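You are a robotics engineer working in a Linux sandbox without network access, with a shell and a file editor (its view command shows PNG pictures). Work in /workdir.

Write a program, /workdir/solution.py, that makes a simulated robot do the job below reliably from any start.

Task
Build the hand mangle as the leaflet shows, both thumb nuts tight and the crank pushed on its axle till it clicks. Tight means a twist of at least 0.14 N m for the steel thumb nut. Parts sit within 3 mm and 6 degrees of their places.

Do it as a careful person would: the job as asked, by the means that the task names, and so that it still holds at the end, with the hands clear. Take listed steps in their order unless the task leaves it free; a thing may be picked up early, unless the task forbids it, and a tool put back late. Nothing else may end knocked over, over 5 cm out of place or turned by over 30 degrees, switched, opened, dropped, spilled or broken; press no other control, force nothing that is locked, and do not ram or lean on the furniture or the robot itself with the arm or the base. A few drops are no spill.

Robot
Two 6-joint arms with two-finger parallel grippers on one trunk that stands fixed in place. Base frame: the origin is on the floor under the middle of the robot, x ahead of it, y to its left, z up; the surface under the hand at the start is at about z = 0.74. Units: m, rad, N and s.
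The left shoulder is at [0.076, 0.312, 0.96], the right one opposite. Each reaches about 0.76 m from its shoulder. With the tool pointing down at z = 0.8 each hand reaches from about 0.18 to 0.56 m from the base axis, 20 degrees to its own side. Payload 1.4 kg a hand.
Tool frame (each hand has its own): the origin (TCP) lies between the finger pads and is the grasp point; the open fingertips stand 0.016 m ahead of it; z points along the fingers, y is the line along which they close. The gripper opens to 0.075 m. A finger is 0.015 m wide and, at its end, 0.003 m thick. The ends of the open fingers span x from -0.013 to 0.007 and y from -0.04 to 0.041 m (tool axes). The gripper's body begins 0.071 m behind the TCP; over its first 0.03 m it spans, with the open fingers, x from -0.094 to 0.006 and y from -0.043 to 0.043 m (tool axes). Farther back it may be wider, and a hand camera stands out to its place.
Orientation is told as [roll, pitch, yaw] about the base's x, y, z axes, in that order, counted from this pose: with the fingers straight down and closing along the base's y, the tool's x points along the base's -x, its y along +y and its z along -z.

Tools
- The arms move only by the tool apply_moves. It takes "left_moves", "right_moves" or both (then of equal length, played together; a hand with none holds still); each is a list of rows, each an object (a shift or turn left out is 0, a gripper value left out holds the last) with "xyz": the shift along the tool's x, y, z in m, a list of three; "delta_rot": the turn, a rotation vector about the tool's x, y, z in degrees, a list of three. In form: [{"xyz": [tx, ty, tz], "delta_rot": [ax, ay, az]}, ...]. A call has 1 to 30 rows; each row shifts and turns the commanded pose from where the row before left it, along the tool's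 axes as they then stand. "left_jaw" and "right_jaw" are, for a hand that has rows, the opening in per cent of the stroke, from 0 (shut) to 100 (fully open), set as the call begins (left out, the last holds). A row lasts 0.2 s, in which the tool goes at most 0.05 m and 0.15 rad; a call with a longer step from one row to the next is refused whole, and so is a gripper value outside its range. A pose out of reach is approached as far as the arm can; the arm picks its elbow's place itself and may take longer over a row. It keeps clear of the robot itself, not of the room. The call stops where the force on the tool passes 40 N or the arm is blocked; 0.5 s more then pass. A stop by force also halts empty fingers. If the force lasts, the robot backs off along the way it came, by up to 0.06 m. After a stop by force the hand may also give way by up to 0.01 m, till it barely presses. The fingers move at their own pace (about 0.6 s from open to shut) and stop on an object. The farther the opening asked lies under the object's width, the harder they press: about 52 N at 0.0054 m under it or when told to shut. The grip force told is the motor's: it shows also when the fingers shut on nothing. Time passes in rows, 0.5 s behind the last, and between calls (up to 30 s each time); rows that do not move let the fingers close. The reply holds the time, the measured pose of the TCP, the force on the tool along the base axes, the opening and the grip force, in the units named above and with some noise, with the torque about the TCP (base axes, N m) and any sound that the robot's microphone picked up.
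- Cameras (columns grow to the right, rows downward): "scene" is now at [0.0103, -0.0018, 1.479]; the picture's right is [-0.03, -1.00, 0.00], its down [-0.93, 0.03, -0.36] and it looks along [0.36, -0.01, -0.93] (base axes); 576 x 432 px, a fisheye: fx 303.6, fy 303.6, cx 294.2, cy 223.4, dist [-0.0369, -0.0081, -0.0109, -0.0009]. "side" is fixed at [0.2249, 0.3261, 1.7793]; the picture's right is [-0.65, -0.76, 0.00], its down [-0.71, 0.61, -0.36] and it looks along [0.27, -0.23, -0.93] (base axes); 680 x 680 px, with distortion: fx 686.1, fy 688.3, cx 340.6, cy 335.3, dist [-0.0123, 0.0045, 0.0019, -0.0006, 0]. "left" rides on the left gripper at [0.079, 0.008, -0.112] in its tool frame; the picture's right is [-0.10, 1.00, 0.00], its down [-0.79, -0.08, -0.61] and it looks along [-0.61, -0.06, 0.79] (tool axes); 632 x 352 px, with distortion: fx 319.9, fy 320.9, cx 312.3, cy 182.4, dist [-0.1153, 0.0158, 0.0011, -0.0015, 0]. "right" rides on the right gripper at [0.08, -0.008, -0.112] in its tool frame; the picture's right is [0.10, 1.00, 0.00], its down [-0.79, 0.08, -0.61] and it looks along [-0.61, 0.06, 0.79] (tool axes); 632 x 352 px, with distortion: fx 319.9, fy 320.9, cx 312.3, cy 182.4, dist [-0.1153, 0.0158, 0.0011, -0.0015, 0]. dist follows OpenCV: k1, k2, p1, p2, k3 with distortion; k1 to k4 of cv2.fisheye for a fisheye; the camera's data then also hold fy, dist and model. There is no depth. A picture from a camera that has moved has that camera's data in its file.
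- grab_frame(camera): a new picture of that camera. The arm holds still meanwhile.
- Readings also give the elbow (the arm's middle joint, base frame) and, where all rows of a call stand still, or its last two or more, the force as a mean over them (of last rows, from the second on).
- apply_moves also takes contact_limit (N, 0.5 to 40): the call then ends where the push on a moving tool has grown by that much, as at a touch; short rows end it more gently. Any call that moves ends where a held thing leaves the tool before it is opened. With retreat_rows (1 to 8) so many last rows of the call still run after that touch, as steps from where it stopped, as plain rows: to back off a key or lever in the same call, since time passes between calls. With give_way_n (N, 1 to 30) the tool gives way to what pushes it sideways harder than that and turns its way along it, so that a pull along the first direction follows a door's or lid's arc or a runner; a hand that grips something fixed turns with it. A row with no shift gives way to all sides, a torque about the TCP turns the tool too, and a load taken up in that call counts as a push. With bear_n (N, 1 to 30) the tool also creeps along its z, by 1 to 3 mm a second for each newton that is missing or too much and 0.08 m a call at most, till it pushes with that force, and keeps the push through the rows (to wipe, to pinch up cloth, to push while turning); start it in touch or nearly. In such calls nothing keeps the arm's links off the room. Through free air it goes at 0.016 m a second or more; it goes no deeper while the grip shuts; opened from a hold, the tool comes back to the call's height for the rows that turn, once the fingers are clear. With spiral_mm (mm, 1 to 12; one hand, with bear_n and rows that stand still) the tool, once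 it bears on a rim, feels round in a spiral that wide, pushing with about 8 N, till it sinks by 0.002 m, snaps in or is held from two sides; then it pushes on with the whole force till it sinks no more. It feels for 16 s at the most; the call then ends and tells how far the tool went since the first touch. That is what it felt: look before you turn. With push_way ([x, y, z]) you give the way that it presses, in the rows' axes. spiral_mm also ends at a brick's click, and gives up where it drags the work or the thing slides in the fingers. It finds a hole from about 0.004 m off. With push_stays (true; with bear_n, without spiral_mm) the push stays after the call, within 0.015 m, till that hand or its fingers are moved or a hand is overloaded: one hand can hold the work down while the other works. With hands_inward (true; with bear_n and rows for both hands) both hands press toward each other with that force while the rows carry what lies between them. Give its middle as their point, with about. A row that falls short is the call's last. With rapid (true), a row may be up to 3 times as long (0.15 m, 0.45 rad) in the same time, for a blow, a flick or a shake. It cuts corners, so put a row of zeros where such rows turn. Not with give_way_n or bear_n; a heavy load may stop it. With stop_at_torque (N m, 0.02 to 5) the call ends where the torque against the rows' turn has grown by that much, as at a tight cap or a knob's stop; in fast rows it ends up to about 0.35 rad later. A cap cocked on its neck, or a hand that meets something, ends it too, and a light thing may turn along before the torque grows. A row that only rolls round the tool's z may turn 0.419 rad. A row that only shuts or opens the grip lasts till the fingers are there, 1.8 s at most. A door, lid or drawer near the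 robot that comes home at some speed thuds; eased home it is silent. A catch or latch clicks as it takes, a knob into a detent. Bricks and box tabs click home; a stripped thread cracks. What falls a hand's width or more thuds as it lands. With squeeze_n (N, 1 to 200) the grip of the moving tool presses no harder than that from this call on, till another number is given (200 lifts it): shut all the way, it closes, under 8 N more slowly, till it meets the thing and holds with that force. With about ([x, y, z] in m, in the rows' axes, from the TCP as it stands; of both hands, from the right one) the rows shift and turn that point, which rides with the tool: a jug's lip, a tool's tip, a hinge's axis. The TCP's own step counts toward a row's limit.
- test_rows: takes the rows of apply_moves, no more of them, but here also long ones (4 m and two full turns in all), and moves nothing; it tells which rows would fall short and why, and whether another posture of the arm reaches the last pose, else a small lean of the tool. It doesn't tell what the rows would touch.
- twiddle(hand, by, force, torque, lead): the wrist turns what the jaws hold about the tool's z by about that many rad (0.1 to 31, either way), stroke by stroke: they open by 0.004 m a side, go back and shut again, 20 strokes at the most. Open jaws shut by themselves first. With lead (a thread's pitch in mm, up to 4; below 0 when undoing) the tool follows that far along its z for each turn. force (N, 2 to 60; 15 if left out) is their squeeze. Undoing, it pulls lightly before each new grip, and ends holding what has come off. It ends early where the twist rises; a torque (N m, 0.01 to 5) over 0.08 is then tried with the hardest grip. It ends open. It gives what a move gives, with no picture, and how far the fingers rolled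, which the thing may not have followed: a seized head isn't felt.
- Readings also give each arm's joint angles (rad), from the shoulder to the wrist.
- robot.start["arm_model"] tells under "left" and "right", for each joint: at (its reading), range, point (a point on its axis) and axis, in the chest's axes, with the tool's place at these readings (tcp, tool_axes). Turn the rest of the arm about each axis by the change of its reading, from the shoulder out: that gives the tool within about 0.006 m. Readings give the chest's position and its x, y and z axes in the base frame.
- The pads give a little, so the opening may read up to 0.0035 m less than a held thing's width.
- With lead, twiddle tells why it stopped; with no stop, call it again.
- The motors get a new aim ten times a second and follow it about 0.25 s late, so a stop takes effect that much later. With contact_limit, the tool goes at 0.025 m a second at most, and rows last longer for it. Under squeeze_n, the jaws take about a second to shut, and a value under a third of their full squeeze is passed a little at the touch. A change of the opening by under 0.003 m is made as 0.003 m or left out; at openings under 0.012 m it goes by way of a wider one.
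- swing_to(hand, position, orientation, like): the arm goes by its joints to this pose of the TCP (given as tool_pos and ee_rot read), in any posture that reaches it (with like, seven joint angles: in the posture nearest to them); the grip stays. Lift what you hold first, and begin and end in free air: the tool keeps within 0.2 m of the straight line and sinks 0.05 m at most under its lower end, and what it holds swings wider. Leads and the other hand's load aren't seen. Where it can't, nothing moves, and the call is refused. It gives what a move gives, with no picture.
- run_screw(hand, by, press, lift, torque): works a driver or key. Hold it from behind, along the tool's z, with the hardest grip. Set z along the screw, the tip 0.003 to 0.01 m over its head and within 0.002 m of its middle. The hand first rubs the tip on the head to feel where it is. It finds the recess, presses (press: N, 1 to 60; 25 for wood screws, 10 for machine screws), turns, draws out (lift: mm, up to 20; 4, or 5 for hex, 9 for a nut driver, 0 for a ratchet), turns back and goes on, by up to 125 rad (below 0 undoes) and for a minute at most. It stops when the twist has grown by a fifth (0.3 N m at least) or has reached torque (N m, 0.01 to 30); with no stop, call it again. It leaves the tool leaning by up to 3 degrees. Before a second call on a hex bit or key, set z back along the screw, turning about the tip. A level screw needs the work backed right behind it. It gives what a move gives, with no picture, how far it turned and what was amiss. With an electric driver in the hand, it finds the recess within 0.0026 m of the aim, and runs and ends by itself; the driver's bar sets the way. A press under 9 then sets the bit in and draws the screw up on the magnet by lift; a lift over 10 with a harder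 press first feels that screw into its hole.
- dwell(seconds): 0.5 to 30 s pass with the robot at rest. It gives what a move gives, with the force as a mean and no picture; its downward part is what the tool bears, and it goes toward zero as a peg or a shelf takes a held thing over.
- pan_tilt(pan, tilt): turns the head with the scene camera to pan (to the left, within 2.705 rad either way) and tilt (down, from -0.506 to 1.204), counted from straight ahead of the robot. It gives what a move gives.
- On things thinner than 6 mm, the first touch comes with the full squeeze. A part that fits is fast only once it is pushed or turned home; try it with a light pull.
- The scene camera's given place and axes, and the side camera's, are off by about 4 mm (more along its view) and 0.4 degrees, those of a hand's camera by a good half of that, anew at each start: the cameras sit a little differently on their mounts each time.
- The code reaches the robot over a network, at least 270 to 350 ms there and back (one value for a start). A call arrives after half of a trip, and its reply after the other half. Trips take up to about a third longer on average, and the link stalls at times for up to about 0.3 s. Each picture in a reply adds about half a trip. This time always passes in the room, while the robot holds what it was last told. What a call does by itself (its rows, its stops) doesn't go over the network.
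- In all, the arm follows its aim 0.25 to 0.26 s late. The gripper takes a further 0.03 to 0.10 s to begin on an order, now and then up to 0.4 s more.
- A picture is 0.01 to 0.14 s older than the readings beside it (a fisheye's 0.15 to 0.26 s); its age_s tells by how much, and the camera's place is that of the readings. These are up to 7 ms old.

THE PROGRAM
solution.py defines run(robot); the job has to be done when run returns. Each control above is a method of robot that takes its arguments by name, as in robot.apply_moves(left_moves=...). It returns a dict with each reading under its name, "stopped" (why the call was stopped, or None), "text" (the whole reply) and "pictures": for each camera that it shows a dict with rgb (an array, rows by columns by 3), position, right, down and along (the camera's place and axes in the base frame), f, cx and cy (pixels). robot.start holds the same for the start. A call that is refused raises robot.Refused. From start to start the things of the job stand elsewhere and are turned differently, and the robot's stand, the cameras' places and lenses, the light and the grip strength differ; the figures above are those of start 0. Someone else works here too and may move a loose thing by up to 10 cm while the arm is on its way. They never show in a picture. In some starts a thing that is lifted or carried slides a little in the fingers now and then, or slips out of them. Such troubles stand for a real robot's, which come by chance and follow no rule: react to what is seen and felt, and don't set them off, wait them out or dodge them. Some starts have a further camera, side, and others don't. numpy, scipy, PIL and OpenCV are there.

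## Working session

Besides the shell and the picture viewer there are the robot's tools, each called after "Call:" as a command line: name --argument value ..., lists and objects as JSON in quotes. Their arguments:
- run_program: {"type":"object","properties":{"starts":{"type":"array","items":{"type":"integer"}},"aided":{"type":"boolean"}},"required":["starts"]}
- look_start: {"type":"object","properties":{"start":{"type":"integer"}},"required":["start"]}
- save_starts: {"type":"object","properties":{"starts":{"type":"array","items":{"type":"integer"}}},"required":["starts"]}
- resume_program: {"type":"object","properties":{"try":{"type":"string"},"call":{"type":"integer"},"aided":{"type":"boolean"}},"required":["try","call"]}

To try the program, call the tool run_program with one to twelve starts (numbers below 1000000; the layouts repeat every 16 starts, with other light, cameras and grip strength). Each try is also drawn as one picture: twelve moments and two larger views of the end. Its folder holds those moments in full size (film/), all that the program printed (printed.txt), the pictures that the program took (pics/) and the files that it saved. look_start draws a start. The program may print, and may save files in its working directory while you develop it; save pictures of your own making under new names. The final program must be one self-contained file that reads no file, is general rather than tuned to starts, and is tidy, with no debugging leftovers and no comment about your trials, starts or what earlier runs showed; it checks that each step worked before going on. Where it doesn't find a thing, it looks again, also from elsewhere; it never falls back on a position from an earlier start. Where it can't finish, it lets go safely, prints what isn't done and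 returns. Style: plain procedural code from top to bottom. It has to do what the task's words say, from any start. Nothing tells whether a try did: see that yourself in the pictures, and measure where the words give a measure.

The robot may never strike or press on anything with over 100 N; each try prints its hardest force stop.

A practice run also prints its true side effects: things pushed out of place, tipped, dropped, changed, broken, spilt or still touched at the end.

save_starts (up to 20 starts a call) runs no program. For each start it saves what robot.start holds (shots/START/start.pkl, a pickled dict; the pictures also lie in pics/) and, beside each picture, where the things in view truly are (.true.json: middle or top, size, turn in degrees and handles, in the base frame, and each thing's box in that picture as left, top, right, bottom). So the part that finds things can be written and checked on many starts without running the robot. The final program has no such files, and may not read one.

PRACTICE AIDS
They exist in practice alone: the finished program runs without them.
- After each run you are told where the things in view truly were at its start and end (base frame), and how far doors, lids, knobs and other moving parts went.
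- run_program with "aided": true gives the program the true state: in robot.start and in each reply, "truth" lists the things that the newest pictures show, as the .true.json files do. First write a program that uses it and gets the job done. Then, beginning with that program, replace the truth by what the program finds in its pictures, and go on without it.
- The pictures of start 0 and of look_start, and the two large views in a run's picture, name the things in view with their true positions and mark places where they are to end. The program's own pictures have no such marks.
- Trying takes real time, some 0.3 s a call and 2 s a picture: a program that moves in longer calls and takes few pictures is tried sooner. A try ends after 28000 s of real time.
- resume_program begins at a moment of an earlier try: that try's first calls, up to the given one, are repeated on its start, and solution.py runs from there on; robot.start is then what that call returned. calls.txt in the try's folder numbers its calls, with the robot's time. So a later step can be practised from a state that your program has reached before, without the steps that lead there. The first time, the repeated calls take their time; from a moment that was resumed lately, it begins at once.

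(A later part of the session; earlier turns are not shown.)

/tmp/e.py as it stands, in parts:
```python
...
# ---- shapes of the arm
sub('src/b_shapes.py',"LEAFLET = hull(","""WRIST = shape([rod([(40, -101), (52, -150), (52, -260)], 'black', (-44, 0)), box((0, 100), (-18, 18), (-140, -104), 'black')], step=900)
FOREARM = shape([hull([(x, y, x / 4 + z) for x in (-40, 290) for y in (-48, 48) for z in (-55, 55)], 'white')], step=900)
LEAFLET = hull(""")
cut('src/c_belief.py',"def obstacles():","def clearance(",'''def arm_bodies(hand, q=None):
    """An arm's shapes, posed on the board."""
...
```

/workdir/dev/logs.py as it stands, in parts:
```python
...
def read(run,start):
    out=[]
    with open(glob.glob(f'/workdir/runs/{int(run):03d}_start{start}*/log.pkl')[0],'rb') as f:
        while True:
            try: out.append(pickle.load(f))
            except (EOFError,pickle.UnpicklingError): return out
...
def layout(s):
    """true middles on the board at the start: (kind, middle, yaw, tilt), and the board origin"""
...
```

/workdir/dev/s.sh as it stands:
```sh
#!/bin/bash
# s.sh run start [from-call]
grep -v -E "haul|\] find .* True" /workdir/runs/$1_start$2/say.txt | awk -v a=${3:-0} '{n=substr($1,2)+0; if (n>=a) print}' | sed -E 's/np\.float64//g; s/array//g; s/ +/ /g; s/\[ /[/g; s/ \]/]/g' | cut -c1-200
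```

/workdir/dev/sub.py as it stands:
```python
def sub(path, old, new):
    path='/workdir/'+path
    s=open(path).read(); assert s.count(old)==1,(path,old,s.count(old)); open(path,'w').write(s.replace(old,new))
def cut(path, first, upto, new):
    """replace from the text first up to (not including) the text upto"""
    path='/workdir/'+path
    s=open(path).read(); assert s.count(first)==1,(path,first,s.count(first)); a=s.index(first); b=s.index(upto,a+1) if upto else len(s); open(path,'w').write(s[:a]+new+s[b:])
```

```bash
cd /workdir/dev; free -m; python3 - <<'E'
s=open('/tmp/e.py').read()
a=s.index("sub('src/b_shapes.py'"); b=s.index("cut('src/c_belief.py',\"def obstacles")
s=s[:a]+s[b:].replace("cut('src/c_belief.py',\"def obstacles","cut('src/e_moving.py',\"def obstacles",1)
open('/tmp/e.py','w').write(s)
E
PYTHONPATH=. python3 /tmp/e.py && cd .. && ./mk; grep -n "obstacles()" src/*.py; cat dev/t_d.py; cat dev/draw.py dev/t_n.py; ls dev
```

```text
               total        used        free      shared  buff/cache   available
Mem:            3984         316        3728          13         127        3668
Swap:              0           0           0
2177 solution.py
src/e_moving.py:222:    gaps = clearance(T, np.vstack([B[:len(BODY_BALLS)], B[len(BODY_BALLS)::2]]), obstacles())
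src/e_moving.py:298:        score = (np.minimum(room, .15) * 30 + clearance(T, laden_balls(hand), obstacles()) * 300 +
src/e_moving.py:299:                 clearance(shift(rays), balls(np.zeros(3), 0), obstacles(), .012).min(1) * 80 -
src/i_building.py:48:    return T[(clearance(T, laden_balls(hand), obstacles(), .012) + room - .05 * np.abs(offsets).sum(1)).argmax()]
"""survey detection against the truth"""
import sys,time;sys.path.insert(0,'/workdir/dev')
from sol import *
import logs,draw,pickle
np.set_printoptions(precision=1,suppress=True,linewidth=200)
rows=[]
for s in map(int,sys.argv[2:]):
    truth,o=logs.layout(s);t0=time.time()
    album=[digest(pic) for pic in logs.replay(logs.read(7,s))][:8];out=[]
    for name in sorted(KINDS,key=lambda n:-shape_of(n)['radius']):
        if name in things: continue
        world['votes']=[];kind=KINDS[name]
        if not discover(name,album): out.append(f"{name} NOT FOUND {max([v[0] for v in world['votes']]+[0]):.2f}");continue
        T=where(name);m=middle(name)
        d,yaw,tilt=min(((np.linalg.norm(m-p),y,t) for kk,p,y,t in truth if kk==kind))
        mytilt=np.arccos(T[2,2].clip(-1,1))/DEG;myyaw=np.arctan2(T[1,0],T[0,0])/DEG
        vs=sorted(world['votes'],key=lambda v:-v[0])
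        far=[v[0] for v in vs if min(np.linalg.norm(move(v[1],SHAPES[kind]['mid'])-p) for kk,p,y,t in truth if kk==kind)>.03]
        dy=(myyaw-yaw+90*('bearing' in kind or kind in('pan','apron'))+90)%180-90
        bad=d>.004 or abs(mytilt-tilt)>8 and not(kind=='buffer' and abs(180-mytilt-tilt)<8) or kind not in('nut','buffer','crank') and abs(dy)>6
        out.append(f"{name[:3]} {vs[0][0]:.2f}"+(f"/{far[0]:.2f}" if far and far[0]>.1 else '')+(f" [d{d*1e3:.0f} t{mytilt:.0f}/{tilt:.0f} y{dy:.0f}]" if bad else ''))
        if bad:
            for pic in album:
                M=inv(camera(pic))@T;C=move(M,SHAPES[kind]['mid'])
                if in_picture(pic,C) and name in visible_edges(pic,bodies(pic),[name]) and C[2]<.4:
                    uv=project(pic,C);r=max(35,SHAPES[kind]['radius']*pic['f']/C[2]);rows.append(draw.label(draw.overlay(pic,90/r,[name],None,np.r_[uv-r,uv+r])[:180,:180].copy(),f'{s} {name}'))
    print(s,'%.0fs'%(time.time()-t0),', '.join(out),flush=True)
pickle.dump(rows,open(f'/workdir/dev/det{sys.argv[1]}.pkl','wb'))
import cv2, numpy as np
import sol
def overlay(pic, z=2, names=None, extra=None, box=None):
    a=cv2.resize(pic['rgb'][...,::-1],None,fx=z,fy=z,interpolation=cv2.INTER_CUBIC)
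    posed=sol.bodies(pic)
    if extra: posed.update(extra)
    seen=sol.visible_edges(pic,posed,names or [n for n in posed if n!='palm'])
    for n,i in seen.items():
        uv=sol.project(pic,sol.move(posed[n][1],posed[n][0]['edges'][i,:3]))
        col=(0,255,255) if extra and n in extra else (255,255,0)
        for u,v in ((uv+.5)*z-.5).round().astype(int): a[v:v+1+(z>2),u:u+1+(z>2)]=col
    a=a[::-1,::-1] if pic['hand'] else a
    if box is not None: a=a[max(0,int(box[1]*z)):int(box[3]*z),max(0,int(box[0]*z)):int(box[2]*z)]
    return np.ascontiguousarray(a)
def sheet(ims,n,out='/workdir/v/a.png'):
    h=max(i.shape[0] for i in ims);w=max(i.shape[1] for i in ims)
    ims=[cv2.copyMakeBorder(i,0,h-i.shape[0],0,w-i.shape[1],cv2.BORDER_CONSTANT) for i in ims]
    while len(ims)%n: ims.append(np.zeros_like(ims[0]))
    cv2.imwrite(out,np.vstack([np.hstack(ims[i:i+n]) for i in range(0,len(ims),n)]))
def label(a,t):
    cv2.putText(a,t,(3,13),cv2.FONT_HERSHEY_SIMPLEX,.45,(0,0,0),3);cv2.putText(a,t,(3,13),cv2.FONT_HERSHEY_SIMPLEX,.45,(255,255,255),1);return a
"""overlay sheet of logged pictures: t_n.py run start call[,call..] [zoom] [box] - belief as it was after the picture"""
import sys,numpy as np,sol,logs,draw,copy
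L=logs.read(sys.argv[1],sys.argv[2]);calls=[int(c) for c in sys.argv[3].split(',')];z=float(sys.argv[4]) if len(sys.argv)>4 else 1
box=eval(sys.argv[5]) if len(sys.argv)>5 else None
P=[r for r in L if r['kind']=='picture'];ims=[]
for c in calls:
    r=[r for r in P if r['call']>=c][0];logs.restore(r['state']);sol.album.clear()
    pic=sol.look(logs.Tape(r),r['camera']) if r['camera']!='scene' else sol.digest(sol.take_picture(logs.Tape(r),'scene'))
    print(r['call'],round(pic['match'],2),{k:(round(float(m),2),round(a)) for k,(m,a) in pic['matches'].items()})
    ims.append(draw.label(draw.overlay(pic,z,box=box),str(r['call'])))
draw.sheet(ims,max(1,min(len(ims),int(1300/ims[0].shape[1]))))
arm1.py
arm2.py
arm3.py
arm4.py
ba.pkl
ba0.py
ba1.py
ba_init.pkl
col.pkl
deta.pkl
detb.pkl
draw.py
e1.py
e2.py
e3.py
e4.py
exp_lib.py
fake.py
fixed.py
geo.py
harness.py
kin.py
logs.py
mkresume.py
ov.py
parts.py
pparts.py
s.sh
show.py
sol.py
sub.py
t1.py
t2.py
t_a.py
t_b.py
t_c.py
t_d.py
t_e.py
t_ekf.py
t_eye.py
t_f.py
t_g.py
t_h.py
t_i.py
t_j.py
t_k.py
t_l.py
t_m.py
t_n.py
t_o.py
t_p.py
t_q.py
t_r.py
t_s.py
t_t.py
t_told.py
t_u.py
t_v.py
t_w.py
tools_truth.py
tri.py
v_core.py
x_first.py
x_second.py
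x_survey.py
```

```bash
cd /workdir; dev/s.sh 014 2 | head -40; echo; head -30 runs/014_start2/say.txt | grep find | cut -c1-170;  head -30 runs/014_start3/say.txt | cut -c1-170
```

```text
[49 189s] retrace upper_roller [6.8 13.1]
[49 189s] retrace lower_bearing_2 [7.4 5.3]
[63 254s] retrace nut_2 [5.6 4.9]
[63 254s] missing []
[63 254s] STAGE pan [91.8 -349. 9.] up [-0. 0. 1.] ('right', (6.2), ([-8., -330., 0.]), ([0., 0., 1.]), 40, 40)
[69 272s] pick True o 2.4
[71 274s] retrace pan [5.2 5.6]
[77 285s] laid [-6.9 -329.5 9.] true [-6. -331. 9.] yaw -1.0 tilt 0 est-true [-0.9 1.5 -0.]
[77 285s] STAGE apron [0.8 -255.6 27.9] up [0. -0. 1.] ('right', (6.6), ([-136., -170., 0.]), ([0., 0., 1.]), 30, 30)
[83 301s] pick True o 39.2
[91 313s] laid [-137.2 -169.3 27.8] true [-138. -169. 28.] yaw 0.0 tilt 0 est-true [0.8 -0.3 -0.2]
[91 313s] STAGE upper_bearing_1 [-263.8 -64.1 6.7] up [-0.5 -0. 0.8] ('right', (6.3), ([-136., -330., 0.]), ([0., 0., 1.]), 33, 0)
[94 324s] retrace upper_bearing_1 [9.1 14.8]
[98 336s] pick True o 24.8
[100 340s] retrace pan [7. 3.7]
[106 351s] laid [-137.3 -331.8 13.9] true [-138. -331. 14.] yaw 60.0 tilt 0 est-true [0.7 -0.8 -0.1]
[106 351s] STAGE upper_bearing_2 [-266. -12.4 8.] up [0. 0.5 0.9] ('left', (6.4), ([-200., 150., 0.]), ([0., 0., 1.]), 29, 0)
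[113 376s] pick True o 25.2
[121 389s] laid [-201.2 150.9 13.9] true [-201. 151. 14.] yaw 0.0 tilt 0 est-true [-0.2 -0.1 -0.1]
[121 389s] STAGE lower_bearing_1 [-261. 172.9 4.8] up [-0.6 0. 0.8] ('left', (6.4), ([-104., 214., 0.]), ([0., 0., 1.]), 19, 20)
[124 401s] retrace lower_bearing_2 [8.8 13.6]
[129 417s] pick True o 25.5
[131 421s] retrace lower_bearing_2 [9.4 13.2]
[137 432s] laid [-102.4 214.7 9.4] true [-102. 215. 9.] yaw -180.0 tilt 0 est-true [-0.4 -0.3 0.4]
[137 432s] STAGE lower_bearing_2 [-241.1 253.3 8.4] up [0. -0.1 1.] ('left', (6.2), ([-136., 150., 0.]), ([0., 0., 1.]), 12, 10)
[144 456s] pick True o 25.5
[152 472s] laid [-137.4 150.9 9.4] true [-137. 151. 9.] yaw -179.0 tilt 0 est-true [-0.4 -0.1 0.4]
[152 472s] STAGE nut_2 [128.7 105.5 -0.3] up [0. 0.6 0.8] None
[152 472s] STAGE buffer_2 [-58.3 -384.6 8.] up [0. 0. 1.] ('right', (6.6), ([-200., -266., 0.]), ([0., 0., 1.]), 0, 0)
[156 488s] retrace pan [8.7 13.4]
[159 498s] pick True o 15.7
[167 514s] laid [-201.6 -266.1 8.] true [-202. -266. 8.] yaw 10.0 tilt 0 est-true [0.4 -0.1 0.]
[167 514s] missing []
[176 540s] retrace pan [8.5 7.9]
[183 556s] HEARD thud
[204 590s] retrace pan [6.5 11.2]
[204 590s] DRAG True 5.2519647642853045 [444.5 27.3 751.1 -0. 0. -109.9] None [443. 24.1 751.]
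[205 590s] board [443. 24.1 751. 0. 0. -104.7]
[205 590s] PLAN 0 pan right score 0.94 w 2 drop 0.0 lean 10 10
[212 610s] pick True o 2.1

[25 50s] find pan True [  91.9 -349.5    9. ] true [  94. -350.    9.] yaw -26.0 tilt 0 est-true [-2.1  0.5  0. ]
[25 50s] find apron True [   0.8 -254.9   27.9] true [   0. -255.   28.] yaw 0.0 tilt 0 est-true [ 0.8  0.1 -0.1]
[25 50s] find crank True [-136.5 -240.6   11.9] true [-137. -240.   12.] yaw -90.0 tilt 90 est-true [ 0.5 -0.6 -0.1]
[25 50s] find upper_bearing_1 True [-263.   -62.4    7.8] true [-263.  -62.    8.] yaw 53.0 tilt 34 est-true [ 0.  -0.4 -0.2]
[25 50s] find upper_bearing_2 True [-265.7  -12.7    7.5] true [-266.  -13.    7.] yaw 8.0 tilt 29 est-true [0.3 0.3 0.5]
[25 50s] find lower_bearing_1 True [-261.4  172.9    4.5] true [-261.  173.    4.] yaw -99.0 tilt 40 est-true [-0.4 -0.1  0.5]
[28 89s] find lower_bearing_2 True [-239.2  253.2    9.4] true [-240.  253.    9.] yaw -58.0 tilt 0 est-true [0.8 0.2 0.4]
[28 89s] find nut_1 True [-189.4 -312.8    8.5] true [-190. -312.    8.] yaw 61.0 tilt 0 est-true [ 0.6 -0.8  0.5]
[60 236s] find nut_2 True [128.9 105.   -0.7] true [-190. -312.    8.] yaw 61.0 tilt 0 est-true [318.9 417.   -8.7]
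[60 236s] find buffer_1 True [-117.6  111.     8. ] true [-118.  111.    8.] yaw -118.0 tilt 0 est-true [ 0.4 -0.   0. ]
[63 254s] find buffer_2 True [ -58.4 -384.9    8. ] true [ -59. -384.    8.] yaw -135.0 tilt 0 est-true [ 0.6 -0.9  0. ]
[25 51s] find pan True [ -34.  -370.3    9. ] true [ -34. -371.    9.] yaw 99.0 tilt 0 est-true [0.  0.7 0. ]
[27 67s] find apron True [-275.4  -83.8   16.9] true [  97. -312.   28.] yaw 41.0 tilt 0 est-true [-372.4  228.2  -11.1]
[27 67s] find crank True [-136.6 -240.4   11.9] true [-137. -240.   12.] yaw -90.0 tilt 90 est-true [ 0.4 -0.4 -0.1]
[27 67s] find upper_bearing_1 True [-107.    46.7   13.9] true [-107.   47.   14.] yaw -130.0 tilt 0 est-true [-0.  -0.3 -0.1]
[27 67s] find upper_bearing_2 True [-124.6  219.9   13.9] true [-123.  219.   14.] yaw -62.0 tilt 0 est-true [-1.6  0.9 -0.1]
[27 67s] find lower_bearing_1 True [-60.  183.8   9.4] true [-60. 184.   9.] yaw 82.0 tilt 0 est-true [ 0.  -0.2  0.4]
[27 67s] find lower_bearing_2 True [-233.7  303.3    9.4] true [-233.  303.    9.] yaw -64.0 tilt 0 est-true [-0.7  0.3  0.4]
[27 67s] find nut_1 True [ -74.9 -175.9    8.5] true [ -75. -176.    8.] yaw -5.0 tilt 0 est-true [0.1 0.1 0.5]
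[29 101s] find nut_2 True [-153.5 -369.9    8.5] true [-154. -369.    8.] yaw 50.0 tilt 0 est-true [ 0.5 -0.9  0.5]
[29 101s] find buffer_1 True [-249.1   57.5    8. ] true [-249.   58.    8.] yaw 68.0 tilt 0 est-true [-0.1 -0.5  0. ]
[29 101s] find buffer_2 True [-279.1 -169.1   -3. ] true [-279. -169.   -3.] yaw 68.0 tilt 180 est-true [-0.1 -0.1  0. ]
[29 101s] missing []
[29 101s] STAGE apron [-275.4  -83.8   16.9] up [-0. -0.  1.] ('left', np.float64(6.5), array([-136.,  150.,    0.]), array([0., 0., 1.]), 10, 10)
[39 141s]  pick False o 53.2
[68 235s] find apron True [-289.7 -399.2   16.9] true [  97. -312.   28.] yaw 41.0 tilt 0 est-true [-386.7  -87.2  -11.1]
[68 235s] STAGE apron [-289.7 -399.2   16.9] up [-0. -0.  1.] ('right', np.float64(6.5), array([-136., -330.,    0.]), array([0., 0., 1.]), 10, 10)
[71 245s]  retrace apron [7.  3.5]
[71 245s]  come_to failed apron [-307.  -408.3   17. ]
[71 245s]  pick False o 53.6
[71 245s] STAGE apron [-307.  -408.3   17. ] up [-0. -0.  1.] ('right', np.float64(6.4), array([-136., -330.,    0.]), array([0., 0., 1.]), 0, 0)
[74 253s]  retrace apron [6.5 4.5]
[79 265s]  pick False o 53.1
[82 274s] Stopped in find off course
[82 274s] STAGE buffer_1 [-248.9   57.8    8.1] up [-0.  0.  1.] ('left', np.float64(6.7), array([-200.,  150.,    0.]), array([0., 0., 1.]), 0, 0)
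[90 300s]  pick True o 15.0
[92 304s]  retrace buffer_1 [6.1 3.4]
[98 314s]  laid [-199.4  150.     8. ] true [-199.  150.    8.] yaw 46.0 tilt 0 est-true [-0.4 -0.   0. ]
[98 314s] STAGE buffer_2 [-278.  -168.9   -2.9] up [-0.  0.  1.] ('right', np.float64(6.6), array([-200., -170.,    0.]), array([0., 0., 1.]), 0, 0)
[105 339s]  pick True o 15.1
[113 354s]  laid [-198.9 -172.3    8. ] true [-200. -172.    8.] yaw 121.0 tilt 180 est-true [ 1.1 -0.3  0. ]
```

```bash
cd /workdir/dev; cat fake.py | head -60; cat t_s.py | head -40; python3 - <<'E'
import logs,numpy as np
P=[]
for s in range(16):
    L,o=logs.layout(s)
    P+=[(k,*(p*1e3).round(),t,s) for k,p,y,t in L if k not in('frame','bar','lower_roller','upper_roller')]
    print(s,o.round(3),[(k,*(p[:2]*1e3).round().astype(int).tolist(),y,t) for k,p,y,t in L if k in('pan','apron','crank')], len(L))
A=np.array([p[1:3] for p in P]); print(A.min(0),A.max(0))
print([ (p[0][:3],int(p[1]),int(p[2])) for p in P if p[0] not in('pan','apron') and (p[1]>0 or abs(p[2])>385 or p[1]<-270)])
E
```

```text
"""kinematic stand-in for the robot: rows move a commanded pose, no pictures"""
import pickle,numpy as np,sol
from scipy.spatial.transform import Rotation
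class Fake:
    class Refused(Exception): pass
    def __init__(s,start):
        s.start=pickle.load(open(f'/workdir/shots/{start}/start.pkl','rb'));s.T={h:sol.read_tool(s.start,h) for h in sol.SIDE};s.o={h:.075 for h in sol.SIDE};s.t=0
    def reply(s):
        r=dict(stopped=None,time=s.t)
        for h,T in s.T.items():
            r[h+'_tool_pos']=T[:3,3];r[h+'_ee_rot']=Rotation.from_matrix((T@sol.DOWN)[:3,:3]).as_euler('xyz');r[h+'_opening']=s.o[h]
        return r
    def apply_moves(s,**k):
        for h in sol.SIDE:
            for row in k.get(h+'_moves',[]):
                x=np.r_[row['xyz'],np.radians(row['delta_rot'])];assert np.linalg.norm(x[:3])<=.05 and np.linalg.norm(x[3:])<=.15,x
                s.T[h]=s.T[h]@sol.twist(x)
            if h+'_jaw' in k: s.o[h]=k[h+'_jaw']*.00075
        s.t+=.85+.2*max(len(k.get(h+'_moves',[])) for h in sol.SIDE);return s.reply()
    def pan_tilt(s,**k): return s.reply()
    def dwell(s,**k): return s.reply()
    def grab_frame(s,camera): return s.start
"""poke poses with the finished mangle at a logged mark"""
import sys,numpy as np,logs,time
from sol import *
np.set_printoptions(precision=2,suppress=True,linewidth=200)
r=[r for r in logs.read(12,1) if r['kind']=='mark'][3];logs.restore(r['state'])
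for kind,seat in SEATS:
    n=[n for n in KINDS if KINDS[n]==kind and n not in built_in()]
    if n: put(n[0],own_pose('base')@seat,spread(1,1),seat=seat)
for hand,p,way,f in (('left',move(own_pose('bar'), [0, 0, 14 * MM]) + .02 * EY,-EZ,15),('right',hub_face(),EY,25)):
    t=time.time();T=poke_pose(hand,p,way,f,['board']);q,room=joints(hand,T);print(T,q,room,time.time()-t)
    print(f*way@stand()[:3,:3]@jacobian(hand,q,TIP)[:3]/STIFFNESS)
0 [0.595 0.07  0.751] [('pan', 0, -335, 0.0, 0), ('apron', 0, -255, 0.0, 0), ('crank', -137, -240, -90.0, 90)] 16
1 [ 0.595 -0.03   0.751] [('pan', 0, -335, 0.0, 0), ('apron', -3, -203, 163.0, 0), ('crank', -137, -240, -90.0, 90)] 16
2 [ 0.595 -0.03   0.751] [('pan', 94, -350, -26.0, 0), ('apron', 0, -255, 0.0, 0), ('crank', -137, -240, -90.0, 90)] 16
3 [0.545 0.02  0.751] [('pan', -34, -371, 99.0, 0), ('apron', 97, -312, 41.0, 0), ('crank', -137, -240, -90.0, 90)] 16
4 [ 0.545 -0.03   0.751] [('pan', 86, -362, -172.0, 0), ('apron', 79, -236, 89.0, 0), ('crank', -137, -240, -90.0, 90)] 16
5 [0.545 0.02  0.751] [('pan', 62, -363, 1.0, 0), ('apron', 0, -255, 0.0, 0), ('crank', -137, -240, -90.0, 90)] 16
6 [ 0.595 -0.08   0.751] [('pan', 47, -374, -147.0, 0), ('apron', -8, -210, -9.0, 0), ('crank', -137, -240, -90.0, 90)] 16
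7 [0.545 0.02  0.751] [('pan', 0, -335, 0.0, 0), ('apron', 0, -255, 0.0, 0), ('crank', -137, -240, -90.0, 90)] 16
8 [0.595 0.07  0.751] [('pan', -39, -364, -158.0, 0), ('apron', 29, -195, -23.0, 0), ('crank', -137, -240, -90.0, 90)] 16
9 [0.545 0.02  0.751] [('pan', -31, -335, -4.0, 0), ('apron', 0, -255, 0.0, 0), ('crank', -137, -240, -90.0, 90)] 16
10 [0.545 0.02  0.751] [('pan', 20, -367, 35.0, 0), ('apron', 0, -255, 0.0, 0), ('crank', -137, -240, -90.0, 90)] 16
11 [ 0.545 -0.03   0.751] [('pan', 3, -375, -76.0, 0), ('apron', 0, -255, 0.0, 0), ('crank', -137, -240, -90.0, 90)] 16
12 [0.595 0.07  0.751] [('pan', 42, -377, -125.0, 0), ('apron', 0, -255, 0.0, 0), ('crank', -137, -240, -90.0, 90)] 16
13 [0.545 0.07  0.751] [('pan', 10, -349, -166.0, 0), ('apron', 0, -255, 0.0, 0), ('crank', -137, -240, -90.0, 90)] 16
14 [ 0.595 -0.03   0.751] [('pan', 67, -354, -160.0, 0), ('apron', -13, -184, 5.0, 0), ('crank', -137, -240, -90.0, 90)] 16
15 [0.545 0.02  0.751] [('pan', 0, -335, 0.0, 0), ('apron', 0, -255, 0.0, 0), ('crank', -137, -240, -90.0, 90)] 16
[-279. -405.] [ 97. 308.]
[('nut', -131, -396), ('buf', 59, -405), ('buf', -279, -169), ('buf', -115, -399), ('upp', -275, 217), ('nut', -188, -400), ('buf', -172, -400), ('buf', -271, -287), ('nut', -213, -402)]
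```

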